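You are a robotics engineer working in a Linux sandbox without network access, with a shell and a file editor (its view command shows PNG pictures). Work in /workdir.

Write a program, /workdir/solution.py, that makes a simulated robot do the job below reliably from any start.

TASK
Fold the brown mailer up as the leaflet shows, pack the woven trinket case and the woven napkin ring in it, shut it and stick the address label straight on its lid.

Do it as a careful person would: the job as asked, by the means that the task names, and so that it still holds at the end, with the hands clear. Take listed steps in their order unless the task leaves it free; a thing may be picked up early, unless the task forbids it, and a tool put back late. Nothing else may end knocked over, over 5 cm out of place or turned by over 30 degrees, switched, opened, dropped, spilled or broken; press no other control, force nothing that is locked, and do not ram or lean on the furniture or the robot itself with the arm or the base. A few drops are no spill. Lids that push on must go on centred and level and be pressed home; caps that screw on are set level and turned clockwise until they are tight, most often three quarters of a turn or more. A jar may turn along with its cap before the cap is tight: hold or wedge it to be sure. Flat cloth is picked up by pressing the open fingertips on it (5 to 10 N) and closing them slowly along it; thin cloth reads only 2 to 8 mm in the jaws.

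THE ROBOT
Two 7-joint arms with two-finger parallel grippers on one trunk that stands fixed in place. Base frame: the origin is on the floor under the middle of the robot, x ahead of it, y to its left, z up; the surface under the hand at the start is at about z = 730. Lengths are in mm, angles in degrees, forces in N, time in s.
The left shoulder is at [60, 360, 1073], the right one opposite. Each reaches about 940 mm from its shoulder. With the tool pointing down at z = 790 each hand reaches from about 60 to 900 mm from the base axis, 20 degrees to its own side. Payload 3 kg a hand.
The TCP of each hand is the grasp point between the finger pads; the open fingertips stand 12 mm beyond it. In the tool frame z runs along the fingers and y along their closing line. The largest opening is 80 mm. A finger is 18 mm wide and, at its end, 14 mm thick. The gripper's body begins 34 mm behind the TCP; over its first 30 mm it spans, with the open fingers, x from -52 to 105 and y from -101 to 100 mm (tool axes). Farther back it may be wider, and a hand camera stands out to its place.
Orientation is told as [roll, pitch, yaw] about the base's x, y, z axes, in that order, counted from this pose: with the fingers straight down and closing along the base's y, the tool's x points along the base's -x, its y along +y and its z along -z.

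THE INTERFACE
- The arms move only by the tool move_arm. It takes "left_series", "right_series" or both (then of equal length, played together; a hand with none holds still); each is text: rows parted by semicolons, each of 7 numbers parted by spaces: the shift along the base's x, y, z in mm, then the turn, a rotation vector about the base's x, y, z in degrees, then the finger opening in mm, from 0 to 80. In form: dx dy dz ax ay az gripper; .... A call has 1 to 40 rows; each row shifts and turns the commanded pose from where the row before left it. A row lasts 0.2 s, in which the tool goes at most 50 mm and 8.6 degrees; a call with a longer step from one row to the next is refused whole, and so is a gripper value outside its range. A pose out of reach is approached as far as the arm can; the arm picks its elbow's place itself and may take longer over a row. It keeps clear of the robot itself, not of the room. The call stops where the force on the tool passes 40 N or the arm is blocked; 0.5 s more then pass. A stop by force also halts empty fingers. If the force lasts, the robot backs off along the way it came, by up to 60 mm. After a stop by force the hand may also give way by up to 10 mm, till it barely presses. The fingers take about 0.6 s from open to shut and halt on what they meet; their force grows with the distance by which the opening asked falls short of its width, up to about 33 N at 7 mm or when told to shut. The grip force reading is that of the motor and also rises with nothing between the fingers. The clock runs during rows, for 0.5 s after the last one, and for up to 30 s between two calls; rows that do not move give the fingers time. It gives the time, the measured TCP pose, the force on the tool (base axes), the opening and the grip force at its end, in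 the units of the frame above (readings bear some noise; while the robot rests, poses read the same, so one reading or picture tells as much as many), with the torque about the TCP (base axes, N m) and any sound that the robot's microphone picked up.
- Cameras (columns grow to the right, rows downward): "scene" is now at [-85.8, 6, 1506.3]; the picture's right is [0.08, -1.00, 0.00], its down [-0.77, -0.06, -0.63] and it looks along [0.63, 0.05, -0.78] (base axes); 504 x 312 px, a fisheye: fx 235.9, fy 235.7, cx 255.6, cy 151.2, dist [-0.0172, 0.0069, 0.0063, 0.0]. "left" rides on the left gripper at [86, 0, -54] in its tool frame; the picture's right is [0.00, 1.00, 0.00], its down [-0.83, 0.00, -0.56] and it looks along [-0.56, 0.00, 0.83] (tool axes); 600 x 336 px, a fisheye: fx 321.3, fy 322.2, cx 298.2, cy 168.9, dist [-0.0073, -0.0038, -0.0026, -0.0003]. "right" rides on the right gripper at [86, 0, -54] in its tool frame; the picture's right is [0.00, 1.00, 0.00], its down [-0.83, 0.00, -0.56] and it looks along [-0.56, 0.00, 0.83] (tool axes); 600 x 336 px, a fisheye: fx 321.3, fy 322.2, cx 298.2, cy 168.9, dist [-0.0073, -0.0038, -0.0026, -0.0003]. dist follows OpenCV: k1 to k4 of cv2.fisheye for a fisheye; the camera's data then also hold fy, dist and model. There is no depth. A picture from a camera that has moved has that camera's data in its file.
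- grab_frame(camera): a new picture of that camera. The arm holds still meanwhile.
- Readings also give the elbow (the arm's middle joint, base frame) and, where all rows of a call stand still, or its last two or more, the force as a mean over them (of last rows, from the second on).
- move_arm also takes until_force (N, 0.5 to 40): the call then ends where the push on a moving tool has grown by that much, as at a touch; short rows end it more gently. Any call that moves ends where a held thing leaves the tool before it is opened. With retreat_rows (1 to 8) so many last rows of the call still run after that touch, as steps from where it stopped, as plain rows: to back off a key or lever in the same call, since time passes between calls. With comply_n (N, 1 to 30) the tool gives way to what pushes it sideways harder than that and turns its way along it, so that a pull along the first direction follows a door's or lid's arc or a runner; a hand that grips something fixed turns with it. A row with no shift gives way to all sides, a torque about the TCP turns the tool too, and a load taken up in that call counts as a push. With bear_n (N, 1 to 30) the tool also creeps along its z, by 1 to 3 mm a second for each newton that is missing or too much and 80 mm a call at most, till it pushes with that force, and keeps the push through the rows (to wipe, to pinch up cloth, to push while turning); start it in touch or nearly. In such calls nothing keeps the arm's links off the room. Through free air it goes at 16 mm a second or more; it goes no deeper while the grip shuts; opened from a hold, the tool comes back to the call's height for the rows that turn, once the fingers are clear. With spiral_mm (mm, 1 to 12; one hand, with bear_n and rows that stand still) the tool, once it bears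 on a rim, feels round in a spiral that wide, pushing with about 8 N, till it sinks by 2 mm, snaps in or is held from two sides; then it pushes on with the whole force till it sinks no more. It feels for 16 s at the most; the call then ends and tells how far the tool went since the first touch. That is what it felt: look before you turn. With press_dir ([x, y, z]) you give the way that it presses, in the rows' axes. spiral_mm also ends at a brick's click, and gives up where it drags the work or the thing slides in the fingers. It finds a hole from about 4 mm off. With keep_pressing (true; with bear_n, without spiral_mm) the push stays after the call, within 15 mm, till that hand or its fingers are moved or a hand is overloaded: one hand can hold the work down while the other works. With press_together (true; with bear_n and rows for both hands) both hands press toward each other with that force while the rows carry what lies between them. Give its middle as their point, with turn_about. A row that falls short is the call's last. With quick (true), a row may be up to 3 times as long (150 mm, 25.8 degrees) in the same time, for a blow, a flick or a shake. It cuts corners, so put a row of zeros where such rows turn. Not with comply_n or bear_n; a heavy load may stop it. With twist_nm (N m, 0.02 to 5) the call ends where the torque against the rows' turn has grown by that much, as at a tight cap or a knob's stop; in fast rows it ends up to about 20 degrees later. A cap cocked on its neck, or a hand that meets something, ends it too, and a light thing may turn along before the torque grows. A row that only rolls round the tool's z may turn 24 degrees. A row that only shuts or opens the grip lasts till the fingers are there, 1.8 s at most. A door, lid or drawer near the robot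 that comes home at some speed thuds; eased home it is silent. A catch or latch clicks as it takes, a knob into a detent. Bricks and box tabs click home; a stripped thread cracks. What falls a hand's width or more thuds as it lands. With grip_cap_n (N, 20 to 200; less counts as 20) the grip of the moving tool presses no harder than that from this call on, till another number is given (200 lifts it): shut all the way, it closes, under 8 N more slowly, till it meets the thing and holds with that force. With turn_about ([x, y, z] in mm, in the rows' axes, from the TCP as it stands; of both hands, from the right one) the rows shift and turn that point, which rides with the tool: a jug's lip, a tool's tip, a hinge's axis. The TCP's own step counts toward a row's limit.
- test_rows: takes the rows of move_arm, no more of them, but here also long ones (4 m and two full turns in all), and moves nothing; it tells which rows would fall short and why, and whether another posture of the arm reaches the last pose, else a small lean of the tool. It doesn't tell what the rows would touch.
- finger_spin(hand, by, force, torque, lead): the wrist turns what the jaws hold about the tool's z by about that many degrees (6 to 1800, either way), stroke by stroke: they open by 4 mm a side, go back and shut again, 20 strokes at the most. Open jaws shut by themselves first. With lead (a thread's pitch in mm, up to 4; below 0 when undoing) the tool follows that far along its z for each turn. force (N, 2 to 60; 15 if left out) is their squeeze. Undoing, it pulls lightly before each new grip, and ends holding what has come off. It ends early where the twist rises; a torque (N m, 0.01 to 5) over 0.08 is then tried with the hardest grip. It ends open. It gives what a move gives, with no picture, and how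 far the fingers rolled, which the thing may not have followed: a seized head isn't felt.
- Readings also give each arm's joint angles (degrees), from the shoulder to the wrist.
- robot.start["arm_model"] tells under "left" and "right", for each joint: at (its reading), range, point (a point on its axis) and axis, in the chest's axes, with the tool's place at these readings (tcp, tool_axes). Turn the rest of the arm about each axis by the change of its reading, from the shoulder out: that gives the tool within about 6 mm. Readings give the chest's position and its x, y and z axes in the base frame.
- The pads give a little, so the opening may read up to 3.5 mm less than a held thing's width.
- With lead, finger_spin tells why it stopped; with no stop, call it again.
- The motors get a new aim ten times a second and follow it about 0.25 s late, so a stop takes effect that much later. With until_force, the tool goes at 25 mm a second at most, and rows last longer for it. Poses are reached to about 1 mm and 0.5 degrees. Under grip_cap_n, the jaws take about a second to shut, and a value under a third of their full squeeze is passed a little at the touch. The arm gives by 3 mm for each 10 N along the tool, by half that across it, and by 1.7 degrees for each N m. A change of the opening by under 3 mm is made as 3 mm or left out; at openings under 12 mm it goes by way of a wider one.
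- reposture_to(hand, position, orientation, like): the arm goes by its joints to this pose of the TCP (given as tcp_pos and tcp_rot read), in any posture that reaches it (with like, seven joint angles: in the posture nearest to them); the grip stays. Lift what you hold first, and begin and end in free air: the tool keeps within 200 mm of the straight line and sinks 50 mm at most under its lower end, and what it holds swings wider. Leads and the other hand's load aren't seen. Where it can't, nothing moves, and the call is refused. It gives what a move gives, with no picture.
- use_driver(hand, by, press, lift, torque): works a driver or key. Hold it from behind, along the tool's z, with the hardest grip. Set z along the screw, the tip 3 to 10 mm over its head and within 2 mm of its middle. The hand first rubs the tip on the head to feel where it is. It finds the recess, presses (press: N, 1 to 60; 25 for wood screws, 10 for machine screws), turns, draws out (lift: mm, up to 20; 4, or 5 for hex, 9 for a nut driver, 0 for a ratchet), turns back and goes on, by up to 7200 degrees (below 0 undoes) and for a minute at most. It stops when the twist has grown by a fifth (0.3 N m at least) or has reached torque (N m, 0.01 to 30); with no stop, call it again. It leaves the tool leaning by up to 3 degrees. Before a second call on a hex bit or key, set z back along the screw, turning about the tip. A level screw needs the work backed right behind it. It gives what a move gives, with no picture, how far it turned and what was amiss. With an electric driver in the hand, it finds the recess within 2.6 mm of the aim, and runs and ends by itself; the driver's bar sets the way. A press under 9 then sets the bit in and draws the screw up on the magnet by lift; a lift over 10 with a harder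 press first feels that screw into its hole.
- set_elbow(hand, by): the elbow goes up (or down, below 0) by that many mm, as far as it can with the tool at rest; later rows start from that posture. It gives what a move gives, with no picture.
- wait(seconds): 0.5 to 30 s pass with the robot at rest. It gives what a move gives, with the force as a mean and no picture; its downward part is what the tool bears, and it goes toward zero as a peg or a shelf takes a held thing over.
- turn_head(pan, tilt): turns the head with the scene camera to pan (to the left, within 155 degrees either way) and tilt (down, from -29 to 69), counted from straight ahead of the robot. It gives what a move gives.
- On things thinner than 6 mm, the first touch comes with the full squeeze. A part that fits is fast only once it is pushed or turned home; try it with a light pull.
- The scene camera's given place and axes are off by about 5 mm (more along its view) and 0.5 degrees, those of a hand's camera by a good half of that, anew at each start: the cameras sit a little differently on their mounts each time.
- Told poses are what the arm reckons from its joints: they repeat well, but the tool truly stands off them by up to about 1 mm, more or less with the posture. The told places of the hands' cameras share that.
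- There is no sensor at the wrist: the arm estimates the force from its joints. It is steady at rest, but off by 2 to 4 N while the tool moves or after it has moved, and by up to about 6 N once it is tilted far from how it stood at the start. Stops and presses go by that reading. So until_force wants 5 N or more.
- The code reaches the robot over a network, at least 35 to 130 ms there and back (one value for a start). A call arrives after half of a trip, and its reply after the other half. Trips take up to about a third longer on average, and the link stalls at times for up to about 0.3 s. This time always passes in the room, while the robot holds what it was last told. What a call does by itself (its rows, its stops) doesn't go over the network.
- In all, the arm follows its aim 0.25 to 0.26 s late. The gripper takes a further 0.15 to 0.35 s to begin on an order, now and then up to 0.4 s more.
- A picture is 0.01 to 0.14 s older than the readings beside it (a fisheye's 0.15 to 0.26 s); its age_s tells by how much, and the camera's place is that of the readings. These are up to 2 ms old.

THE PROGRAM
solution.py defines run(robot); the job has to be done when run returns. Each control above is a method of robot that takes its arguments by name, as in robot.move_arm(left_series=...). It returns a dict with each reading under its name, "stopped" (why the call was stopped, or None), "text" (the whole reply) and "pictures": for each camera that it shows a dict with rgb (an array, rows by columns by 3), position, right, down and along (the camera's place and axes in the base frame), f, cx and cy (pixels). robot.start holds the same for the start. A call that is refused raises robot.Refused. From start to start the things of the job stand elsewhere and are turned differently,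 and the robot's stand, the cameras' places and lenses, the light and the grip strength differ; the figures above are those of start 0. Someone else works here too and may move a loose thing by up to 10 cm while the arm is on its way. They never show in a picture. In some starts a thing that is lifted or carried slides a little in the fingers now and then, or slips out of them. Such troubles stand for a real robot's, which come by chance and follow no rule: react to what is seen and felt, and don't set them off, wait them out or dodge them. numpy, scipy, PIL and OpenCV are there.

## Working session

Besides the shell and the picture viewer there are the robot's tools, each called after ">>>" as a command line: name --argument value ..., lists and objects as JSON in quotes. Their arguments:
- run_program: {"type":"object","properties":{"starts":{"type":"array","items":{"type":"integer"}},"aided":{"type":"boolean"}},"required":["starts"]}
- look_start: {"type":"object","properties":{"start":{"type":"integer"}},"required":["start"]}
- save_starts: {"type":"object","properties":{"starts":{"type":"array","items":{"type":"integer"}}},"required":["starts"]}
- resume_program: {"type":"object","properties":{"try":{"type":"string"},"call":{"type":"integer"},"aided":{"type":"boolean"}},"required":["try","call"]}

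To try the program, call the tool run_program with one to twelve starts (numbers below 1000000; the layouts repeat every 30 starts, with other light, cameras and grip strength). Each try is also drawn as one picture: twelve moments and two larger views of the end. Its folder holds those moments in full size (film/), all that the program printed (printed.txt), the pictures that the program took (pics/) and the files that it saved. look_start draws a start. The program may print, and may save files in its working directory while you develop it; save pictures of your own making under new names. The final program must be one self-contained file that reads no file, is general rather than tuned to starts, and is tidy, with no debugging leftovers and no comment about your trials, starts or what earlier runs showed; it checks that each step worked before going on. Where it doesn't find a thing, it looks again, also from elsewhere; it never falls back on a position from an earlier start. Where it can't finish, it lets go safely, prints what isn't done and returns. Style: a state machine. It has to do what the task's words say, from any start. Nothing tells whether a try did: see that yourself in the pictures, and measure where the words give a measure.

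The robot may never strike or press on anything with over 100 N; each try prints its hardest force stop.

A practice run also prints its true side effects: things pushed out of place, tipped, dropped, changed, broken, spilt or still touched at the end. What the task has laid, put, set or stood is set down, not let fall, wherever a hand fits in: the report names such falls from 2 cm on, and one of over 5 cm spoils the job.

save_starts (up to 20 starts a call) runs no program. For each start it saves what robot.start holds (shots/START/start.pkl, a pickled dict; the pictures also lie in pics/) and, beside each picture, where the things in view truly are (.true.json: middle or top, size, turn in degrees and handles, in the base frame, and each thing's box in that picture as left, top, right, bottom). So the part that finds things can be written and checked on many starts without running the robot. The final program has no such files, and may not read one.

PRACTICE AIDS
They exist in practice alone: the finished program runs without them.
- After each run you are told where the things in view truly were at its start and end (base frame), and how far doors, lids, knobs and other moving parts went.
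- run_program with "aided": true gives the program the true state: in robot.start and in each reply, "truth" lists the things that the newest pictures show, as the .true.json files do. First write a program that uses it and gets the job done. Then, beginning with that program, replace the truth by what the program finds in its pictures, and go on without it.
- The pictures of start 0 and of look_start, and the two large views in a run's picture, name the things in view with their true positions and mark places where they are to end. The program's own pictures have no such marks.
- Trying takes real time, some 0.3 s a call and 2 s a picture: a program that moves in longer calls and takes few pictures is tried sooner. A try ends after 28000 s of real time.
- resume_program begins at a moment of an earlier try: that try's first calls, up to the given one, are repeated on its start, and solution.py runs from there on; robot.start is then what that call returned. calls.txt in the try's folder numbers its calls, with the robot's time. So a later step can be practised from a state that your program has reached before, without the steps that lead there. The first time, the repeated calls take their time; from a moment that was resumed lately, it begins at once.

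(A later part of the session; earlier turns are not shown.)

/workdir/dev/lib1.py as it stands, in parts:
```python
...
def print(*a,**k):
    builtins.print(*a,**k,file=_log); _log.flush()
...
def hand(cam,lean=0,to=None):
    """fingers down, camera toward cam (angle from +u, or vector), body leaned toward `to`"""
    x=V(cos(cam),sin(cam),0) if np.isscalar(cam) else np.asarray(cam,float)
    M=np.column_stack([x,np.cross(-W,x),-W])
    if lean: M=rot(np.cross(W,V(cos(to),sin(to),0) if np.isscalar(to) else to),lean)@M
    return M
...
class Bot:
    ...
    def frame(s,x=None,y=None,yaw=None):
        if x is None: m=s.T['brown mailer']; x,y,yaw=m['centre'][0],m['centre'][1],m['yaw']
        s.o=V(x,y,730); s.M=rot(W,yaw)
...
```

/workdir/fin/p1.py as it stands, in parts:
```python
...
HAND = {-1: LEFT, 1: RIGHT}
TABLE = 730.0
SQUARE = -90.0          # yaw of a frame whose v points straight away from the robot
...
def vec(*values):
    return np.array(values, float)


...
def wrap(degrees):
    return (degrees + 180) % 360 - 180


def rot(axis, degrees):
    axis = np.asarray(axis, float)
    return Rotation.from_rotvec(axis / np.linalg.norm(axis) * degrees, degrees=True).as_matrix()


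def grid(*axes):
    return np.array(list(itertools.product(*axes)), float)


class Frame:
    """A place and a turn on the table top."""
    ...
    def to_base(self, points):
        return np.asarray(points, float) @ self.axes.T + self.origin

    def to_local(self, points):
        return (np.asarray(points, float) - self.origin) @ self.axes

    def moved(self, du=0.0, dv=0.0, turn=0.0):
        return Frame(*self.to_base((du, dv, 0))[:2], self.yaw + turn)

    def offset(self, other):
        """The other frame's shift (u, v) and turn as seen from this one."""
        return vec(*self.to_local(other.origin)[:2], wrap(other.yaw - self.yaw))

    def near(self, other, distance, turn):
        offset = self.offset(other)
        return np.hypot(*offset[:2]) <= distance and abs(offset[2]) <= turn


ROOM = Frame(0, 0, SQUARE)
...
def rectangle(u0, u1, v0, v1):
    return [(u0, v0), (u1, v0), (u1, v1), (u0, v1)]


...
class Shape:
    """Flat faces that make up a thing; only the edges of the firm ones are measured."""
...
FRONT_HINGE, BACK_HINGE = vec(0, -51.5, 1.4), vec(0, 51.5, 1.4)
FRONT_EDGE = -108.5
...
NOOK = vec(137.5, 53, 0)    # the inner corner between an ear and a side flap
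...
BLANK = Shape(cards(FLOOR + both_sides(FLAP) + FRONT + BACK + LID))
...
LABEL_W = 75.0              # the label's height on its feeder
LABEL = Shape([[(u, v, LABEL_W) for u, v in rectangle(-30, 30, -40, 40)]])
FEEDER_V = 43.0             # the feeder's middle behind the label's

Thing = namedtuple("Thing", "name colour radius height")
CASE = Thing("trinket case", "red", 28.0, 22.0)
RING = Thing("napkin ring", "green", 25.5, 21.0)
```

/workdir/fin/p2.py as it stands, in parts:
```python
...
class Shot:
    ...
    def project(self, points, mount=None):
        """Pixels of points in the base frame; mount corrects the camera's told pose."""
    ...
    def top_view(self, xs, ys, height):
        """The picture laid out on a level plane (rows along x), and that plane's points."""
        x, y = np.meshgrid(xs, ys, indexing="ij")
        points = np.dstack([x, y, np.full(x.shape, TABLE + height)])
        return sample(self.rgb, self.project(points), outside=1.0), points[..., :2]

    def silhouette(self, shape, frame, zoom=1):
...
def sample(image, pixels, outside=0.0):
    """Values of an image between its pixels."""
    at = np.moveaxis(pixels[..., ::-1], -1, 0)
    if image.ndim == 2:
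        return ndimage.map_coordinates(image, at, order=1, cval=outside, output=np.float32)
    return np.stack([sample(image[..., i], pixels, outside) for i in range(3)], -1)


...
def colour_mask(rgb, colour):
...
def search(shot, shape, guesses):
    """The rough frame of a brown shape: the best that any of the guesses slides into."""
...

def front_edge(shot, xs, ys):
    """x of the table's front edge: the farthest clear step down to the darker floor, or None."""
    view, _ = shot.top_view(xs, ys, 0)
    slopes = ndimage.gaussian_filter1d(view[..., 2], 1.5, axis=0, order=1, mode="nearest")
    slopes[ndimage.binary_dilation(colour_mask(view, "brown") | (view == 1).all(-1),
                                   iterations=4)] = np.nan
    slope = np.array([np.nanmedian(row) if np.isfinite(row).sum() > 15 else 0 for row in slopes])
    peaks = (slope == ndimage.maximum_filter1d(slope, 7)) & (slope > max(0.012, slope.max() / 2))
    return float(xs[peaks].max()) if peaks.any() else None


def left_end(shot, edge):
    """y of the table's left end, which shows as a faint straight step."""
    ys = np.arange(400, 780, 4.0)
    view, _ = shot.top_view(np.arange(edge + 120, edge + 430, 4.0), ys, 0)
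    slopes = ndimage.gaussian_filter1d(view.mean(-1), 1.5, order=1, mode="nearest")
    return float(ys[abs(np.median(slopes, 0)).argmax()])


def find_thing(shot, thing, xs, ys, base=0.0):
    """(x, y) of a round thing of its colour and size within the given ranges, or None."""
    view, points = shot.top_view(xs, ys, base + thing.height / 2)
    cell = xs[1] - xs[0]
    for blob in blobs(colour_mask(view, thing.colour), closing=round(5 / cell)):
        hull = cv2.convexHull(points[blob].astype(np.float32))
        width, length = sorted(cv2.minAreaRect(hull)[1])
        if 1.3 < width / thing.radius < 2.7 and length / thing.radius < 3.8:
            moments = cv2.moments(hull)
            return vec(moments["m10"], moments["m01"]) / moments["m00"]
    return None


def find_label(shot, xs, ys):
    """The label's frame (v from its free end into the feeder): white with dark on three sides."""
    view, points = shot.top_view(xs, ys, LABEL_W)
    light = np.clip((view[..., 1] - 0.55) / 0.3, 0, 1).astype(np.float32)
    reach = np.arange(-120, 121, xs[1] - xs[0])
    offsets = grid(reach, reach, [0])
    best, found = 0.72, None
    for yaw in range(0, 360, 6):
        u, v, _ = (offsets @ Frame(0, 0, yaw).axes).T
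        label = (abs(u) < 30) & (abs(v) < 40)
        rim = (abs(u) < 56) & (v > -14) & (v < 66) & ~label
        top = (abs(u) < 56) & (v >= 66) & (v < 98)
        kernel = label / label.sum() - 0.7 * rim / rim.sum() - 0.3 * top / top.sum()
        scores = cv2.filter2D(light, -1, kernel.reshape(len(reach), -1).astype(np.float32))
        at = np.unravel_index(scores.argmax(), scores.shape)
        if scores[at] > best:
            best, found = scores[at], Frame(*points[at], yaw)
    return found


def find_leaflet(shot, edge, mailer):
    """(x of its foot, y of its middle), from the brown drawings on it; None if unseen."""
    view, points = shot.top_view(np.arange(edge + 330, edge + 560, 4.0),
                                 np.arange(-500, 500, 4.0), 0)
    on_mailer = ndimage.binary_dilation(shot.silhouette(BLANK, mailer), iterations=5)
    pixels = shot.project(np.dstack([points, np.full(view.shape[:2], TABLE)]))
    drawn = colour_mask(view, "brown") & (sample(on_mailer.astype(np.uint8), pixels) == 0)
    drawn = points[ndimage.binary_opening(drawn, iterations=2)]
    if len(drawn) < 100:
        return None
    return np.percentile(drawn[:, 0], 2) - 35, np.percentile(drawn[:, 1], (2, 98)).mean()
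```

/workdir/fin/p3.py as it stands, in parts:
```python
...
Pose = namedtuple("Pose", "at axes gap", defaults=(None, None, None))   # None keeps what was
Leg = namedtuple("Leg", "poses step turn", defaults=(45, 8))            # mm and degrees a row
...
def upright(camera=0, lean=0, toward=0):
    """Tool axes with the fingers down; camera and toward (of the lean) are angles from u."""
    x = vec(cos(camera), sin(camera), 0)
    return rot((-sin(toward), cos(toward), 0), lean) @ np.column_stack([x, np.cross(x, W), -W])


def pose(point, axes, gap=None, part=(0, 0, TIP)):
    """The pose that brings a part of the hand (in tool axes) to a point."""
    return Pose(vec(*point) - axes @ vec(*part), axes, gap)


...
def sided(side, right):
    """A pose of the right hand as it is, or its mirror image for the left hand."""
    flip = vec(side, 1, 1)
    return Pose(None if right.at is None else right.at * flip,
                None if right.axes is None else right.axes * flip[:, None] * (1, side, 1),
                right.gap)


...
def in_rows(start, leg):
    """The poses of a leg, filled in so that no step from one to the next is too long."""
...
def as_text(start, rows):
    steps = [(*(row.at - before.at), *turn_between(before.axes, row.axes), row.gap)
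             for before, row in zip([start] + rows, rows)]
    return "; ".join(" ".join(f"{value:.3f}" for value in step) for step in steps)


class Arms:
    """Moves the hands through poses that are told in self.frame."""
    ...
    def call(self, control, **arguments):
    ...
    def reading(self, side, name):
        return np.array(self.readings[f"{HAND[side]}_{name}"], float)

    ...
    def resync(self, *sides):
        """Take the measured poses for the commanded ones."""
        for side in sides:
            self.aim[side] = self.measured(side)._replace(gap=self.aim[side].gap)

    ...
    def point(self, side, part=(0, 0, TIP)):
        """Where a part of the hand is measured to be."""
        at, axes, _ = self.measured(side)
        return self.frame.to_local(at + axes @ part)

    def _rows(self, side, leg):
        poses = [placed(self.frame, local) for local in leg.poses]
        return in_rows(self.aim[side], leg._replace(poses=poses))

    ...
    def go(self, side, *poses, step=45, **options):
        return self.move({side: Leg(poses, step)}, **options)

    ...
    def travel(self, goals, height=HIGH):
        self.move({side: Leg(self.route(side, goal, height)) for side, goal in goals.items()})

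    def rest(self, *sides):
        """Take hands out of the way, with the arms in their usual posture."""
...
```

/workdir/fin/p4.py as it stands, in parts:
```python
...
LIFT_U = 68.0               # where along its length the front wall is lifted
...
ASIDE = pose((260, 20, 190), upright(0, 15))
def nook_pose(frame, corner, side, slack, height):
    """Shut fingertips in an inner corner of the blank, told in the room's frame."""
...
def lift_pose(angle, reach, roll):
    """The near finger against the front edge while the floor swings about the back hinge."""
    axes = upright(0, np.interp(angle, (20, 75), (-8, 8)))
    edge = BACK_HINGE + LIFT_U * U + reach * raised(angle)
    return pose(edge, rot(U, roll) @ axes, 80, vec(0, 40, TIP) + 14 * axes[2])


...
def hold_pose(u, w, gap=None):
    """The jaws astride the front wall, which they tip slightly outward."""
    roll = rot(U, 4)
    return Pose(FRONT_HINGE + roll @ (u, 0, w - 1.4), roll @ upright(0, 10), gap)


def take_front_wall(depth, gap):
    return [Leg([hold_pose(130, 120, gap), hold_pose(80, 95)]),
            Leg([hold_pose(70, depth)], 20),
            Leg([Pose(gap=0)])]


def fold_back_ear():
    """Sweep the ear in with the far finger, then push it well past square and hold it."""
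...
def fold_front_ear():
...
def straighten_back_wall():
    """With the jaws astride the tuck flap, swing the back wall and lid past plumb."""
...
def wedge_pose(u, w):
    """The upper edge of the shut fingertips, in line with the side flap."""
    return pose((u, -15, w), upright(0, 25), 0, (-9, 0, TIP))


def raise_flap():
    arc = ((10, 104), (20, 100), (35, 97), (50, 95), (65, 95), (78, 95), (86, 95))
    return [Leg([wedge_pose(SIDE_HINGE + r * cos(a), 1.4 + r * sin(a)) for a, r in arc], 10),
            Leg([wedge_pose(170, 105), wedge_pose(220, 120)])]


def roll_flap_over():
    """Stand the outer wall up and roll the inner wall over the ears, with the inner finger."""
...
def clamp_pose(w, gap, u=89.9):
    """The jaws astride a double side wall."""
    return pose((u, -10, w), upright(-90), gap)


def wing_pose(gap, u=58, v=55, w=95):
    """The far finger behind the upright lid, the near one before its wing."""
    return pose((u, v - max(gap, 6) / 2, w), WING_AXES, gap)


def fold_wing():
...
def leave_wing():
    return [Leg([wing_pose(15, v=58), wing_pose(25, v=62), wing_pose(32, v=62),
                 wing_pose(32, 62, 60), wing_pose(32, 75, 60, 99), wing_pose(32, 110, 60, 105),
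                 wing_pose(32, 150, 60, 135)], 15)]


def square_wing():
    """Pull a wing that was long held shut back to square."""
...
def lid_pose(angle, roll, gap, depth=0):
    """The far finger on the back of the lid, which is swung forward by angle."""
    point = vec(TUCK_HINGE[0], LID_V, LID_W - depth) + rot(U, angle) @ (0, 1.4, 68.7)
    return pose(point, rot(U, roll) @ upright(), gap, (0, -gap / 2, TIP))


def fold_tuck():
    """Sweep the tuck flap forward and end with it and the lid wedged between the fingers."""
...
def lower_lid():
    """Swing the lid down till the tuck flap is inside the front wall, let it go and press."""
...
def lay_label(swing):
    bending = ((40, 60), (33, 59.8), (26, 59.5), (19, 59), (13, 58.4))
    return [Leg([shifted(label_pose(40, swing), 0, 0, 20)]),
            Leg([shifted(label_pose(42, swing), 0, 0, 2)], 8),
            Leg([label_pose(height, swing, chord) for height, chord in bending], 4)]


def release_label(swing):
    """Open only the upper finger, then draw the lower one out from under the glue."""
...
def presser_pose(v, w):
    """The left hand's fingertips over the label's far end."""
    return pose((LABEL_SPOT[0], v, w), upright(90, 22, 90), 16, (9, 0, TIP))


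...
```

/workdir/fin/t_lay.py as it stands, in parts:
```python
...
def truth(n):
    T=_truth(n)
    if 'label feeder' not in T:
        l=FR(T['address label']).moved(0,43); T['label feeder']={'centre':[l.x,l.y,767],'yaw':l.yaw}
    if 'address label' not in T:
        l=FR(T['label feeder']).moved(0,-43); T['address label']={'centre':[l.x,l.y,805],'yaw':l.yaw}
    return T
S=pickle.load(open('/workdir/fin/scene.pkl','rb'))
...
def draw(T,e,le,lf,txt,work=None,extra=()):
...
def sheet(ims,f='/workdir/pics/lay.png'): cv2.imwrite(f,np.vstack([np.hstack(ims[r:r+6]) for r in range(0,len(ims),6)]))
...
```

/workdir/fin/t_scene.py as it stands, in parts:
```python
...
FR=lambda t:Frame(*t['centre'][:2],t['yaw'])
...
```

```bash
cd /workdir/fin; python3 - <<'E'
s=open('p1.py').read()
s=s.replace('''LABEL = Shape([[(u, v, LABEL_W) for u, v in rectangle(-30, 30, -40, 40)]])
FEEDER_V = 43.0             # the feeder's middle behind the label's

Thing = namedtuple("Thing", "name colour radius height")
CASE = Thing("trinket case", "red", 28.0, 22.0)
RING = Thing("napkin ring", "green", 25.5, 21.0)
''','''LABEL, STUCK_LABEL = (Shape([[(u, v, w) for u, v in rectangle(-30, 30, -40, 40)]])
                      for w in (LABEL_W, 59))
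FEEDER = vec(-60, -40, -1), vec(60, 102, 77)    # its corners in the label's frame

# The case is taken across, the ring by its wall: grip is the TCP's distance from the middle,
# opening and held tell the jaws' width before and in the grip, spot is u in the mailer.
Thing = namedtuple("Thing", "name colour radius height grip opening held spot")
CASE = Thing("trinket case", "red", 28.0, 22.0, 0, 72, (48, 60), -26)
RING = Thing("napkin ring", "green", 25.5, 21.0, 22, 19, (2, 11), 42)
THINGS = (CASE, RING)
''')
open('p1.py','w').write(s)
s=open('p2.py').read()
a=s.index('def front_edge'); b=s.index('def left_end')
s=s[:a]+'''def front_edge(shot, xs, ys, hidden):
    """x of the table's front edge: the farthest clear step down to the darker floor, or None.

    hidden masks the part of the picture that shows the mailer.
    """
    view, points = shot.top_view(xs, ys, 0)
    slopes = ndimage.gaussian_filter1d(view[..., 2], 1.5, axis=0, order=1, mode="nearest")
    hidden = sample(hidden.astype(np.uint8), shot.project(points), outside=1) > 0
    slopes[ndimage.binary_dilation(hidden, iterations=4)] = np.nan
    slope = np.array([np.nanmedian(row) if np.isfinite(row).sum() > 15 else 0 for row in slopes])
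    peaks = (slope == ndimage.maximum_filter1d(slope, 7)) & (slope > max(0.012, slope.max() / 2))
    return float(xs[peaks].max()) if peaks.any() else None


'''+s[b:]
s=s.replace("return sample(self.rgb, self.project(points), outside=1.0), points[..., :2]","return sample(self.rgb, self.project(points), outside=1.0), points")
s=s.replace("cv2.convexHull(points[blob].astype(np.float32))","cv2.convexHull(points[blob][:, :2].astype(np.float32))")
s=s.replace("Frame(*points[at], yaw)","Frame(*points[at][:2], yaw)")
s=s.replace('''    pixels = shot.project(np.dstack([points, np.full(view.shape[:2], TABLE)]))
    drawn = colour_mask(view, "brown") & (sample(on_mailer.astype(np.uint8), pixels) == 0)
''','''    on_mailer = sample(on_mailer.astype(np.uint8), shot.project(points)) > 0
    drawn = colour_mask(view, "brown") & ~on_mailer
''')
s=s.replace('''def find_leaflet(''','''def brown_share(shot, points, shape, frame):
    """How many of the points look brown, of those that the shape does not account for."""
    pixels = shot.project(frame.to_base(points))
    cover = ndimage.binary_dilation(shot.silhouette(shape, frame), iterations=3)
    pixels = pixels[sample(cover.astype(np.uint8), pixels, outside=1) == 0]
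    if len(pixels) == 0:
        return 0.0
    return float((sample(colour_mask(shot.rgb, "brown").astype(np.uint8), pixels) > 0.5).mean())


def find_leaflet(''')
open('p2.py','w').write(s)
s=open('p4.py').read()
s=s.replace("vec(0, 40, TIP) + 14 * axes[2])","vec(0, 40, TIP) + 0.78 * roll * axes[2])")
s=s.replace('''def wing_pose(''','''def grip_pose(thing, point, camera=-90, gap=None):
    """The fingertips at a thing's grip, with the thing's middle under the point."""
    return pose(point, upright(camera), gap, (0, -thing.grip, TIP))


def wing_pose(''')
open('p4.py','w').write(s)
E
cat > p5.py <<'E'

# ---------------------------------------------------------------- planning

MIDDLE = 35.0               # v of the point about which the blank sweeps the least room
NEAREST = 320.0             # the arms work on the front wall well from this x of the floor on
HAND_BODY = np.vstack([grid((-25, 25), np.linspace(-101, 101, 9), (-34, -95)),
                       grid((-52, 62, 105), (-22, 22), (-50, -95))])


def hand_points(poses):
    """Points on the outside of a hand in each of the poses."""
    def points(gap):
        return np.vstack([HAND_BODY, grid((-9, 9), (-gap / 2 - 16, gap / 2 + 16), [TIP])])

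    return np.vstack([at + points(gap) @ axes.T for at, axes, gap in poses])


def swept(legs):
    """Points that either hand passes through in a motion."""
    poses = [each for leg in legs for each in leg.poses]
    points = hand_points(in_rows(poses[0], Leg(poses, 30, 15)))
    return np.vstack([points, points * (-1, 1, 1)])


OUTLINE = np.vstack([BLANK.points[::7], grid((-165, 165), (-85, 85), [0])])
FLAPS = grid(np.linspace(-213, 213, 18), np.linspace(-55, 140, 9), (0, 60))
FOLDING_ROOM = np.vstack([
    *map(swept, (fold_back_ear(), fold_front_ear(), straighten_back_wall(), roll_flap_over(),
                 [Leg([wedge_pose(250, 90), wedge_pose(230, 12)]), *raise_flap()],
                 fold_wing(), fold_tuck())),
    hand_points([presser_pose(90, 88), presser_pose(36, 58)])])
KEPT_BARE = np.vstack([grid(np.linspace(-290, 290, 24), np.linspace(-130, 125, 11), [0]),
                       grid(np.linspace(-230, 230, 19), np.linspace(125, 225, 5), [0])])


def gap_to_block(points, low, high):
    return np.maximum(low - points, points - high).max(-1).min()


def shortfall(have, want):
    return max(0.0, want - have)


def glide(start, goal):
    """Frames that take the blank from start to goal, turning it about its middle."""
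    first, last = (frame.moved(0, MIDDLE).origin[:2] for frame in (start, goal))
    turn = wrap(goal.yaw - start.yaw)
    count = math.ceil(max(np.linalg.norm(last - first), abs(turn) * 2.9) / 12)
    return [Frame(*first + (last - first) * share, start.yaw + turn * share).moved(0, -MIDDLE)
            for share in np.linspace(0, 1, count + 1)[1:]]


def passed(frames, points=OUTLINE):
    return np.vstack([frame.to_base(points) for frame in frames])


class Table:
    """What stands where on the table, and where there is room."""

    def __init__(self, edge, left):
        self.edge, self.left = edge, left
        self.leaflet = None
        self.label = None
        self.things = {}

    def clearance(self, points):
        """How far points keep from the feeder, the leaning leaflet and the robot's stand."""
        x, y, z = points.T
        foot, middle = self.leaflet or (self.edge + 400, y)
        leaflet = 0.8 * (foot + np.minimum(0.73 * (z - TABLE), 170) - x)
        return min(gap_to_block(self.label.to_local(points), *FEEDER),
                   np.maximum(leaflet, abs(y - middle) - 230).min(),
                   np.maximum(x - 175, z - TABLE - 20).min())

    def in_the_way(self, points, margin=8):
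        return [thing for thing, place in self.things.items()
                if np.linalg.norm(points[:, :2] - place, axis=1).min() < thing.radius + margin]

    def overhang(self, mailer):
        return self.edge - mailer.to_base((-LIFT_U, FRONT_EDGE, 0))[0]

    def work_place(self):
        """Where the hands have room to fold the mailer."""
        def cost(frame):
            return (20 * shortfall(self.clearance(frame.to_base(FOLDING_ROOM)), 20)
                    + 0.6 * abs(frame.x - 490) + 0.3 * abs(frame.y)
                    + 30 * len(self.in_the_way(frame.to_base(KEPT_BARE))))

        places = grid(np.arange(max(self.edge + 110, 420), 620, 15), np.arange(-60, 166, 15))
        return min((Frame(x, y, SQUARE) for x, y in places), key=cost)

    def brink_place(self, mailer, work):
        """Where the blank's front edge stands out over the table's, to get a finger under it."""
        def cost(frame):
            points = np.vstack([frame.to_base(OUTLINE), passed([frame, *glide(frame, work)], FLAPS)])
            return (20 * shortfall(self.clearance(points), 20) + 0.3 * abs(frame.y - mailer.y)
                    + 30 * len(self.in_the_way(points)))

        x = self.edge - FRONT_EDGE
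        x -= np.clip(x - NEAREST, 13, 24)
        return min((Frame(x, y, SQUARE) for y in range(-60, 61, 15)), key=cost)

    def way(self, start, goal):
        """The blank's way to a goal: straight, or by a spot where it has room to turn."""
        def by(x, y):
            before, after = (Frame(x, y, end.yaw).moved(0, -MIDDLE) for end in (start, goal))
            return glide(start, before) + glide(before, after) + glide(after, goal)

        def cost(frames):
            return len(frames) + 3 * shortfall(self.clearance(passed(frames)), wanted)

        wanted = min(15, self.clearance(start.to_base(OUTLINE)))
        spots = grid(np.arange(130, 270, 30) + self.edge, np.arange(-100, 151, 25))
        return min([glide(start, goal) or [goal], *(by(*spot) for spot in spots)], key=cost)

    def stroke(self, mailer, brink):
        """The blank's next frames toward the brink, and the corner for each hand.

        Two fingers in the back corners pull it true; turning takes two opposite corners.
        """
        frames = self.way(mailer, brink.moved(0, -3))
        nooks = NOOK * [(-1, 1, 1), (1, 1, 1)]
        pushes = [before.to_local(after.to_base(nooks))[:, 1] - NOOK[1]
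                  for before, after in zip([mailer] + frames, frames)]
        if np.maximum(pushes, 0).sum(0).max() < 3 and abs(mailer.offset(brink)[2]) < 30:
            return frames, {-1: (-1, 1), 1: (1, 1)}
        frames = self.way(mailer, brink.moved(0, 40))
        turns = [mailer.offset(frame)[2] for frame in frames]
        if abs(turns[-1]) > 100:
            frames = [frame for frame, turn in zip(frames, turns) if abs(turn / turns[-1]) <= 0.52]
        midway = mailer.moved(turn=mailer.offset(frames[-1])[2] / 2)
        corner = max(grid((-1, 1), (-1, 1)), key=lambda c: midway.to_base(NOOK * (*c, 0))[1])
        return frames, {-1: corner, 1: -corner}

    def hand_room(self, thing, place, camera, obstacles=()):
        """How much room the left hand has to grip a thing, with its camera that way."""
        tips = grip_pose(thing, (0, 0, 10), camera, thing.opening)
        points = Frame(*place, SQUARE).to_base(hand_points([tips]))
        low = points[points[:, 2] < TABLE + 30, :2]
        return min([self.clearance(points)]
                   + [np.linalg.norm(low - at, axis=1).min() - other.radius
                      for other, at in self.things.items() if other != thing]
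                   + [gap_to_block(frame.to_local(points), *block) for frame, block in obstacles])

    def parking_place(self, thing, busy):
        """The nearest spot on the table that is well clear of the busy points."""
        def cost(place):
            apart = np.linalg.norm(busy[:, :2] - place, axis=1).min() - thing.radius
            return (20 * shortfall(apart, 25) + 0.2 * np.linalg.norm(place - self.things[thing])
                    + 20 * shortfall(self.hand_room(thing, place, -90), 25))

        return min(grid(np.arange(max(self.edge + 60, 360), 740, 20),
                        np.arange(200, self.left - 60, 20)), key=cost)
E
cat > t_plan.py <<'E'
src=open('/workdir/fin/t_lay.py').read().split("if __name__=='__main__':")[0]
exec(src)
t0=time.time()
for k in(3,4,5): exec(open(f'/workdir/fin/p{k}.py').read())
print('import %.1f'%(time.time()-t0),len(FOLDING_ROOM),len(OUTLINE))
ims=[]
for n in range(30):
    t0=time.time(); T=truth(n); e,le,lf=S[n]; t=Table(e,le); t.leaflet=lf; t.label=FR(T['address label'])
    t.things={CASE:vec(*T['woven trinket case']['centre'][:2]),RING:vec(*T['woven napkin ring']['centre'][:2])}
    m=FR(T['brown mailer']); w=t.work_place(); b=t.brink_place(m,w)
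    busy=np.vstack([passed([m]+t.way(m,b.moved(0,40))),passed(t.way(m,b)),passed([b]+glide(b,w),FLAPS),w.to_base(KEPT_BARE)])
    parks=[];hr=[]
    for th in t.in_the_way(busy):
        hr.append(round(t.hand_room(th,t.things[th],-90)))
        t.things[th]=t.parking_place(th,busy); parks.append(t.things[th])
    out=[]; cur=m; t1=time.time()
    for k in range(4):
        if cur.near(b,6,3): break
        fr,c=t.stroke(cur,b); 
        hp={s:ROOM.to_base(hand_points([nook_pose(f,c[s],s,2,1) for f in [cur]+fr])) for s in c}
        out.append('%s%d c%d h%d/%d'%('B' if c[1][1]==c[-1][1] else 'D',len(fr),t.clearance(passed(fr)),t.clearance(hp[-1]),t.clearance(hp[1]))); cur=fr[-1]
    print('%2d work %d %d c%d brink %d %d'%(n,w.x,w.y,t.clearance(w.to_base(FOLDING_ROOM)),b.x,b.y),out,parks,hr,len(t.in_the_way(busy)),'%.1f %.1f'%(t1-t0,time.time()-t1))
    ims.append(draw(T,e,le,lf,str(n),w,parks))
sheet(ims)
E
python3 t_plan.py
```

```text
import 0.0 23504 265
 0 work 462 -60 c30 brink 421 -45 ['D5 c8 h142/80', 'B4 c19 h142/18'] [array([497., 280.])] [77] 0 0.7 0.2
 1 work 492 90 c28 brink 421 30 ['D22 c13 h24/12', 'D21 c34 h106/20', 'B4 c63 h152/67'] [array([457., 440.]), array([677., 380.])] [123, 136] 0 1.4 0.6
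 2 work 435 165 c21 brink 320 15 ['D10 c23 h64/0', 'B4 c33 h110/10'] [array([620., 460.]), array([500., 520.])] [47, 95] 0 1.2 0.2
 3 work 495 150 c30 brink 320 -30 ['B5 c33 h110/14'] [array([680., 440.]), array([720., 460.])] [120, 77] 0 1.0 0.1
 4 work 495 30 c30 brink 327 -60 ['B7 c32 h116/55'] [array([520., 380.])] [150] 0 0.7 0.1
 5 work 482 135 c21 brink 411 15 ['B7 c36 h89/29'] [array([667., 420.]), array([507., 480.])] [61, 118] 0 0.9 0.1
 6 work 486 105 c22 brink 415 30 ['B9 c-1 h66/7'] [array([671., 400.]), array([451., 460.])] [121, 169] 0 0.8 0.0
 7 work 499 105 c27 brink 473 -30 [] [array([729., 400.])] [14] 0 0.6 0.0
 8 work 495 135 c25 brink 369 15 ['D8 c30 h64/26', 'B4 c60 h149/37'] [array([680., 420.]), array([500., 480.])] [89, 157] 0 1.0 0.1
 9 work 493 165 c24 brink 407 30 ['B7 c29 h171/19'] [array([683., 460.]), array([483., 520.])] [72, 171] 0 0.9 0.1
10 work 480 135 c23 brink 320 -45 ['B7 c32 h110/-13'] [array([660., 420.]), array([420., 480.])] [104, 146] 0 1.0 0.1
11 work 458 90 c23 brink 417 -15 ['B7 c-1 h106/-13'] [array([693., 380.]), array([633., 400.])] [15, 31] 0 0.8 0.1
12 work 431 30 c19 brink 405 60 ['D13 c30 h45/64', 'D13 c39 h100/50', 'B4 c85 h175/53'] [array([721., 240.]), array([621., 320.])] [65, 116] 0 1.1 0.4
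13 work 447 -30 c20 brink 421 30 ['D35 c5 h65/-13', 'B4 c5 h152/-5'] [array([577., 380.]), array([397., 380.])] [151, 114] 0 1.2 0.2
14 work 480 150 c21 brink 377 -15 ['D5 c20 h72/-13', 'B4 c40 h167/-13'] [array([680., 440.]), array([560., 500.])] [69, 159] 0 0.9 0.2
15 work 495 165 c23 brink 363 15 ['D25 c22 h62/-29', 'D18 c20 h27/-13', 'B4 c67 h153/23'] [array([520., 520.]), array([380., 520.])] [98, 104] 0 1.8 0.5
16 work 443 -15 c18 brink 417 0 ['B3 c40 h187/35'] [] [] 0 0.6 0.0
17 work 465 165 c26 brink 359 45 ['B7 c4 h57/18'] [array([660., 460.]), array([480., 520.])] [85, 153] 0 0.9 0.1
18 work 450 165 c20 brink 377 45 ['D17 c16 h27/-13', 'D14 c16 h37/-4', 'B4 c53 h162/14'] [array([640., 460.])] [180] 0 1.5 0.6
19 work 480 90 c24 brink 373 -60 ['D7 c26 h68/11', 'B4 c45 h163/14'] [array([660., 380.]), array([720., 400.])] [32, 71] 0 1.3 0.3
20 work 491 75 c24 brink 405 -15 ['D7 c40 h100/22', 'B4 c60 h149/23'] [array([441., 420.]), array([701., 360.])] [160, 57] 0 1.3 0.2
21 work 495 105 c32 brink 409 -60 ['D22 c21 h20/-13', 'D18 c20 h68/-13', 'B4 c31 h120/0'] [array([685., 400.]), array([725., 380.])] [136, 82] 0 1.7 0.7
22 work 435 165 c-6 brink 363 60 ['B6 c37 h153/-1'] [array([620., 460.]), array([720., 300.])] [38, 83] 0 0.9 0.1
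23 work 600 135 c14 brink 371 60 ['B8 c26 h161/-5'] [array([540., 480.]), array([640., 480.])] [77, 80] 0 1.0 0.1
24 work 577 45 c30 brink 551 -60 ['B5 c35 h164/-5'] [array([667., 400.]), array([727., 380.])] [32, 118] 0 0.3 0.1
25 work 480 165 c23 brink 320 60 ['B5 c29 h95/74'] [array([640., 500.]), array([720., 460.])] [83, 96] 0 0.9 0.1
26 work 433 0 c40 brink 407 -60 ['B9 c12 h135/17'] [array([423., 340.])] [130] 0 0.8 0.1
27 work 494 135 c20 brink 423 60 ['D13 c28 h9/84', 'D13 c34 h111/39', 'B4 c50 h140/39'] [array([679., 420.]), array([399., 480.])] [103, 116] 0 1.0 0.3
28 work 495 120 c29 brink 320 -15 ['D22 c27 h23/22', 'B4 c33 h110/26'] [array([680., 420.]), array([400., 460.])] [111, 137] 0 1.0 0.2
29 work 450 165 c22 brink 320 30 ['B8 c33 h107/7'] [array([640., 460.]), array([460., 520.])] [83, 140] 0 0.9 0.1
```

```bash
cd /workdir/fin; cat > probe1.py <<'E'
import builtins
_log=open('log.txt','w')
def print(*a): builtins.print(*a,file=_log); _log.flush()
def run(robot):
    arms=Arms(robot); arms.rest(-1,1); print(arms.rest_joints)
    def test(paths):
        rows={s:arms._rows(s,Leg(p,3000,45)) for s,p in paths.items()}; n=max(map(len,rows.values()))
        if n>40: return 'long%d'%n
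        t=arms.call('test_rows',**{HAND[s]+'_series':as_text(arms.aim[s],r+r[-1:]*(n-len(r))) for s,r in rows.items()})['text']
        return None if 'fall short' not in t else t.replace(' hand would fall short','').replace(' (1 is at the shoulder)','').replace('the arm would meet','meets')[:105]
    def thin(legs,k=1):
        p=[q for l in legs for q in l.poses if q.at is not None]; return p[::k]
    sk={'backear':thin(fold_back_ear()),'frontear':thin(fold_front_ear()),'straighten':thin(straighten_back_wall()),
        'flap':[wedge_pose(250,90),wedge_pose(230,12)]+thin(raise_flap())+thin(roll_flap_over())+[clamp_pose(14,9)],
        'take':thin(take_front_wall(39,40)),'wing':thin(fold_wing())+thin(leave_wing()),'square':thin(square_wing()),'tuck':thin(fold_tuck(),2)+thin(lower_lid(),3)}
    for x in(425,490,600):
        for y in(-60,60,165,230):
            arms.frame=Frame(x,y,SQUARE); print('==',x,y)
            for name,p in sk.items():
                for s in(1,-1):
                    if (name,s) in(('straighten',1),('square',-1),('tuck',1)): continue
                    other=hold_pose(70,39,0)
                    if name=='tuck': other=ASIDE._replace(gap=80)
                    if name=='wing' and s<0: other=wing_pose(0)
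                    if name=='square': other=lid_pose(0,-41,37)
                    r=test({s:[sided(s,q) for q in [ASIDE]+p],-s:[sided(-s,ASIDE),sided(-s,other)]})
                    if r: print('  ',name,s,r)
            r=test({1:[ASIDE]+thin(lay_label(0))+thin(release_label(0))[:6],-1:[pose((-120,110,170),upright(90,22,90),16),presser_pose(90,88),presser_pose(36,58)]})
            if r: print('   label',r)
            r=test({-1:[sided(-1,ASIDE),Pose(vec(0,-20,240),upright(-90)),grip_pose(CASE,(-26,-30,90)),grip_pose(CASE,(-26,-8,14)),grip_pose(RING,(42,-8,14))]})
            if r: print('   pack',r)
E
cat p1.py p2.py p3.py p4.py probe1.py > ../solution.py
```

```text
(no output)
```

>>> run_program --starts '[4]' --aided true

```text
start 4: the program ran to its end; ended at 24 s after 181 calls; force stops 0; side effects: none; picture: runs/060_start4/film.png
truly, at the start (base frame, mm): brown mailer middle [397.0, -54.0, 731.0], turned -93.0 degrees; woven trinket case middle [322.0, 227.0, 741.0], turned 58.0 degrees; brown mailer inside top [401.0, -54.0, 733.0], turned -93.0 degrees; woven napkin ring middle [515.0, 232.0, 740.0], turned -118.0 degrees; address label middle [387.0, -434.0, 805.0], turned -101.0 degrees; brown mailer right back ear middle [470.0, -170.0, 731.0], turned to 0.0 degrees (shut 90.0, open 0.0); brown mailer right inner wall middle [389.0, -238.0, 731.0], turned to -0.0 degrees (shut 90.0, open 0.0); label feeder middle [429.0, -442.0, 767.0], turned -101.0 degrees; brown mailer left inner wall middle [406.0, 131.0, 731.0], turned to -0.0 degrees (shut 90.0, open 0.0); brown mailer right wall top middle [390.0, -207.0, 731.0], turned to -0.0 degrees (shut 90.0, open 0.0); brown mailer right lid wing middle [551.0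, -164.0, 731.0], turned to 0.0 degrees (shut 90.0, open 0.0); brown mailer left lid wing middle [561.0, 41.0, 731.0], turned to 0.0 degrees (shut 90.0, open 0.0); brown mailer left back ear middle [481.0, 55.0, 731.0], turned to 0.0 degrees (shut 90.0, open 0.0); brown mailer right outer wall middle [391.0, -176.0, 731.0], turned to -0.0 degrees (shut 90.0, open 0.0); brown mailer left wall top middle [404.0, 100.0, 731.0], turned to -0.0 degrees (shut 90.0, open 0.0); brown mailer left outer wall middle [403.0, 68.0, 731.0], turned to -0.0 degrees (shut 90.0, open 0.0)
truly, at the end (base frame, mm): brown mailer middle [397.0, -54.0, 731.0], turned -93.0 degrees; woven trinket case middle [322.0, 227.0, 741.0], turned 58.0 degrees; brown mailer inside top [401.0, -54.0, 733.0], turned -93.0 degrees; woven napkin ring middle [515.0, 232.0, 740.0], turned -118.0 degrees; address label middle [387.0, -434.0, 805.0], turned -101.0 degrees; label feeder middle [429.0, -442.0, 767.0], turned -101.0 degrees; brown mailer right inner wall middle [389.0, -238.0, 731.0], turned to -0.0 degrees (shut 90.0, open 0.0); brown mailer right wall top middle [390.0, -207.0, 731.0], turned to -0.0 degrees (shut 90.0, open 0.0); brown mailer right outer wall middle [391.0, -176.0, 731.0], turned to -0.0 degrees (shut 90.0, open 0.0); brown mailer right back ear middle [470.0, -170.0, 731.0], turned to 0.0 degrees (shut 90.0, open 0.0); brown mailer right lid wing middle [551.0, -164.0, 731.0], turned to 0.0 degrees (shut 90.0, open 0.0); brown mailer right front ear middle [313.0, -162.0, 731.0], turned to -0.0 degrees (shut 90.0, open 0.0); brown mailer left inner wall middle [406.0, 131.0, 731.0], turned to -0.0 degrees (shut 90.0, open 0.0); leaflet middle [770.0, -206.0, 863.0],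 turned -91.0 degrees; brown mailer left wall top middle [404.0, 100.0, 731.0], turned to -0.0 degrees (shut 90.0, open 0.0)
truly, parts that move: brown mailer right back ear turns from 90 (shut) to 0 (open) degrees: 0 at the start, 0 to 0 on the way, 0 at the end; brown mailer right inner wall turns from 90 (shut) to 0 (open) degrees: -0 at the start, -0 to -0 on the way, -0 at the end; brown mailer left inner wall turns from 90 (shut) to 0 (open) degrees: -0 at the start, -0 to -0 on the way, -0 at the end; brown mailer right wall top turns from 90 (shut) to 0 (open) degrees: -0 at the start, -0 to -0 on the way, -0 at the end; brown mailer right lid wing turns from 90 (shut) to 0 (open) degrees: 0 at the start, 0 to 0 on the way, 0 at the end; brown mailer left lid wing turns from 90 (shut) to 0 (open) degrees: 0 at the start, 0 to 0 on the way, 0 at the end; brown mailer left back ear turns from 90 (shut) to 0 (open) degrees: 0 at the start, 0 to 0 on the way, 0 at the end; brown mailer right outer wall turns from 90 (shut) to 0 (open) degrees: -0 at the start, -0 to -0 on the way, -0 at the end
```

```bash
cd /workdir; cat runs/060_start4/log.txt
```

```text
{-1: array([  6.8, -23.6, -18.3, 150.1,  -8.8,  52.6, -94.7]), 1: array([  9.4, -23.9, -20.9, 150.1, -10.2,  52.9, -93.9])}
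== 425 -60
   backear -1 left: row 20 (row 20: meets the other arm; short by 12.0 mm and 0.0 degrees; another posture of the arm r
   frontear 1 right: row 2 (row 2: joint 4 at its end; short by 15.0 mm and 0.0 degrees; another posture of the arm rea
   frontear -1 left: row 6 (row 6: meets the other arm; short by 10.0 mm and 0.0 degrees; another posture of the arm rea
   straighten -1 left: row 7, 8, 9, 10 (row 7: meets the other arm; short by 14.0 mm and 3.0 degrees; another posture of t
== 425 60
   backear 1 right: row 20 (row 20: meets the other arm; short by 9.0 mm and 0.0 degrees; another posture of the arm r
   frontear 1 right: row 4, 7, 8, 9, 10, 11, 12, 13, 14, 15, 16, 17, 18 (row 4: meets the other arm; short by 13.0 mm a
   frontear -1 left: row 2 (row 2: joint 4 at its end; short by 12.0 mm and 0.0 degrees; another posture of the arm reac
== 425 165
   backear 1 right: row 20 (row 20: meets the other arm; short by 12.0 mm and 0.0 degrees; another posture of the arm 
   frontear -1 left: row 2, 3 (row 2: joint 4 at its end; short by 31.0 mm and 1.0 degrees; another posture of the arm r
   flap 1 right: row 22, 23, 24, 25, 26, 27, 28, 29, 30, 31 (row 22: meets the other arm; short by 15.0 mm and 0.0 
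== 425 230
   backear 1 right: row 22 (row 22: meets the other arm; short by 8.0 mm and 0.0 degrees; another posture of the arm r
   frontear -1 left: row 2, 3 (row 2: joint 4 at its end; short by 9.0 mm and 0.0 degrees; another posture of the arm re
   flap 1 right: row 22, 23, 24, 25, 26, 27, 28, 29, 30, 31 (row 22: meets the other arm; short by 20.0 mm and 0.0 
== 490 -60
   backear -1 left: row 20 (row 20: meets the other arm; short by 35.0 mm and 0.0 degrees; another posture of the arm r
   frontear -1 left: row 10 (row 10: meets the other arm; short by 8.0 mm and 0.0 degrees; another posture of the arm re
   straighten -1 left: row 8, 9, 10 (row 8: meets the other arm; short by 16.0 mm and 3.0 degrees; another posture of the 
== 490 60
   backear 1 right: row 19 (row 19: meets the other arm; short by 8.0 mm and 0.0 degrees; another posture of the arm r
   frontear 1 right: row 10 (row 10: meets the other arm; short by 11.0 mm and 0.0 degrees; another posture of the arm 
== 490 165
   backear 1 right: row 24 (row 24: meets the other arm; short by 5.0 mm and 0.0 degrees; another posture of the arm r
   take 1 right: row 3, 4 (row 3: meets the other arm; short by 3.0 mm and 0.0 degrees; another posture of the arm 
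== 490 230
   flap 1 right: row 23, 24, 25, 26, 27, 28, 29, 30, 31 (row 23: meets the other arm; short by 21.0 mm and 0.0 degr
   take 1 right: row 3, 4 (row 3: meets the other arm; short by 5.0 mm and 0.0 degrees; another posture of the arm 
== 600 -60
   straighten -1 left: row 4, 5 (row 4: the arm is stretched; short by 32.0 mm and 1.0 degrees; another posture of the arm
   square 1 left: row 2, 3, 4, 5, 6, 7, 8, 9, 10, 11 (row 2: the arm is stretched; short by 36.0 mm and 6.0 degrees; 
   tuck -1 left: row 11, 12, 13, 14 (row 11: the arm is stretched; short by 4.0 mm and 7.0 degrees; another posture 
   label left: row 4, 5 (row 4: the arm is stretched; short by 114.0 mm and 0.0 degrees; another posture of the ar
== 600 60
== 600 165
== 600 230
```

```bash
cd /workdir/fin; cat > probe2.py <<'E'
import builtins
_log=open('log.txt','w')
def print(*a): builtins.print(*a,file=_log); _log.flush()
def run(robot):
    arms=Arms(robot); arms.rest(-1,1)
    def J(t): print(t,*[(np.round(arms.reading(s,'joint angles')).astype(int).tolist(),np.round(arms.reading(s,'elbow')).astype(int).tolist()) for s in(-1,1)],'t%.0f'%arms.readings['clock'])
    def test(s,p):
        r=arms._rows(s,Leg(p,3000,45))
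        t=arms.call('test_rows',**{HAND[s]+'_series':as_text(arms.aim[s],r)})['text']
        if 'fall short' not in t: return None
        m=re.search(r'\(row (\d+): (.*?); short by ([\d.]+)',t); return '%s:%s:%s'%(m.group(1),m.group(2).replace('the arm would meet the ','')[:9],m.group(3))
    def thin(legs,k=1):
        p=[q for l in legs for q in l.poses if q.at is not None]; return p[::k]
    sk={'backear':thin(fold_back_ear()),'frontear':thin(fold_front_ear()),'straighten':thin(straighten_back_wall()),
        'flap':[wedge_pose(250,90),wedge_pose(230,12)]+thin(raise_flap())+thin(roll_flap_over())+[clamp_pose(14,9)],
        'take':thin(take_front_wall(39,40)),'wing':thin(fold_wing())+thin(leave_wing())}
    def alltests(s): return [(n,r) for n,p in sk.items() if (n,s)!=('straighten',1) and (r:=test(s,[sided(s,q) for q in p]))]
    def hp(lean): r=rot(U,4); return Pose(FRONT_HINGE+r@(70,0,40),r@upright(0,lean),0)
    for x,y in((425,165),(490,-60),(490,60),(490,230)):
      for s in(1,-1):
        arms.frame=Frame(x,y,SQUARE); print('==',x,y,'worker',s)
        try:
          for t in HAND: arms.call('reposture_to',hand=HAND[t],like=arms.rest_joints[t].tolist(),position=arms.reading(t,'tcp_pos').tolist(),orientation=arms.reading(t,'tcp_rot').tolist()); arms.resync(t)
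          arms.travel({s:sided(s,ASIDE),-s:sided(-s,hp(10))}); J('start'); print('    ',alltests(s))
          arms.go(-s,sided(-s,hp(18))); print('  lean18',alltests(s)); arms.go(-s,sided(-s,hp(10)))
          p=arms.point(-s); r=arms.call('set_elbow',hand=HAND[-s],by=-30); J('holder-30'); print('    ',alltests(s),arms.point(-s)-p)
          r=arms.call('set_elbow',hand=HAND[s],by=-30); J('worker-30'); print('    ',alltests(s))
          r=arms.call('set_elbow',hand=HAND[-s],by=-40); J('holder-70'); print('    ',alltests(s))
        except Trouble as e: print('trouble',e)
        arms.rest_joints,keep={},arms.rest_joints; arms.rest(-1,1); arms.rest_joints=keep; J('rest')
E
cat p1.py p2.py p3.py p4.py probe2.py > ../solution.py
```

```text
(no output)
```

>>> run_program --starts '[4]'

```text
start 4: the program ran to its end; ended at 205 s after 293 calls; force stops 0; side effects: none; picture: runs/061_start4/film.png
truly, at the start (base frame, mm): brown mailer middle [397.0, -54.0, 731.0], turned -93.0 degrees; woven trinket case middle [322.0, 227.0, 741.0], turned 58.0 degrees; brown mailer inside top [401.0, -54.0, 733.0], turned -93.0 degrees; woven napkin ring middle [515.0, 232.0, 740.0], turned -118.0 degrees; address label middle [387.0, -434.0, 805.0], turned -101.0 degrees; brown mailer right back ear middle [470.0, -170.0, 731.0], turned to 0.0 degrees (shut 90.0, open 0.0); brown mailer right inner wall middle [389.0, -238.0, 731.0], turned to -0.0 degrees (shut 90.0, open 0.0); label feeder middle [429.0, -442.0, 767.0], turned -101.0 degrees; brown mailer left inner wall middle [406.0, 131.0, 731.0], turned to -0.0 degrees (shut 90.0, open 0.0); brown mailer right wall top middle [390.0, -207.0, 731.0], turned to -0.0 degrees (shut 90.0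, open 0.0); brown mailer right lid wing middle [551.0, -164.0, 731.0], turned to 0.0 degrees (shut 90.0, open 0.0); brown mailer left lid wing middle [561.0, 41.0, 731.0], turned to 0.0 degrees (shut 90.0, open 0.0); brown mailer left back ear middle [481.0, 55.0, 731.0], turned to 0.0 degrees (shut 90.0, open 0.0); brown mailer right outer wall middle [391.0, -176.0, 731.0], turned to -0.0 degrees (shut 90.0, open 0.0); brown mailer left wall top middle [404.0, 100.0, 731.0], turned to -0.0 degrees (shut 90.0, open 0.0); brown mailer left outer wall middle [403.0, 68.0, 731.0], turned to -0.0 degrees (shut 90.0, open 0.0)
truly, at the end (base frame, mm): brown mailer middle [397.0, -54.0, 731.0], turned -93.0 degrees; woven trinket case middle [322.0, 227.0, 741.0], turned 58.0 degrees; brown mailer inside top [401.0, -54.0, 733.0], turned -93.0 degrees; woven napkin ring middle [515.0, 232.0, 740.0], turned -118.0 degrees; address label middle [387.0, -434.0, 805.0], turned -101.0 degrees; label feeder middle [429.0, -442.0, 767.0], turned -101.0 degrees; brown mailer right inner wall middle [389.0, -238.0, 731.0], turned to -0.0 degrees (shut 90.0, open 0.0); brown mailer right wall top middle [390.0, -207.0, 731.0], turned to -0.0 degrees (shut 90.0, open 0.0); brown mailer right outer wall middle [391.0, -176.0, 731.0], turned to -0.0 degrees (shut 90.0, open 0.0); brown mailer right back ear middle [470.0, -170.0, 731.0], turned to 0.0 degrees (shut 90.0, open 0.0); brown mailer right lid wing middle [551.0, -164.0, 731.0], turned to 0.0 degrees (shut 90.0, open 0.0); brown mailer right front ear middle [313.0, -162.0, 731.0], turned to -0.0 degrees (shut 90.0, open 0.0); brown mailer left inner wall middle [406.0, 131.0, 731.0], turned to -0.0 degrees (shut 90.0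, open 0.0); leaflet middle [770.0, -206.0, 863.0], turned -91.0 degrees; brown mailer left wall top middle [404.0, 100.0, 731.0], turned to -0.0 degrees (shut 90.0, open 0.0)
truly, parts that move: brown mailer right back ear turns from 90 (shut) to 0 (open) degrees: 0 at the start, 0 to 0 on the way, 0 at the end; brown mailer right inner wall turns from 90 (shut) to 0 (open) degrees: -0 at the start, -0 to -0 on the way, -0 at the end; brown mailer left inner wall turns from 90 (shut) to 0 (open) degrees: -0 at the start, -0 to -0 on the way, -0 at the end; brown mailer right wall top turns from 90 (shut) to 0 (open) degrees: -0 at the start, -0 to -0 on the way, -0 at the end; brown mailer right lid wing turns from 90 (shut) to 0 (open) degrees: 0 at the start, 0 to 0 on the way, 0 at the end; brown mailer left lid wing turns from 90 (shut) to 0 (open) degrees: 0 at the start, 0 to 0 on the way, 0 at the end; brown mailer left back ear turns from 90 (shut) to 0 (open) degrees: 0 at the start, 0 to 0 on the way, 0 at the end; brown mailer right outer wall turns from 90 (shut) to 0 (open) degrees: -0 at the start, -0 to -0 on the way, -0 at the end
```

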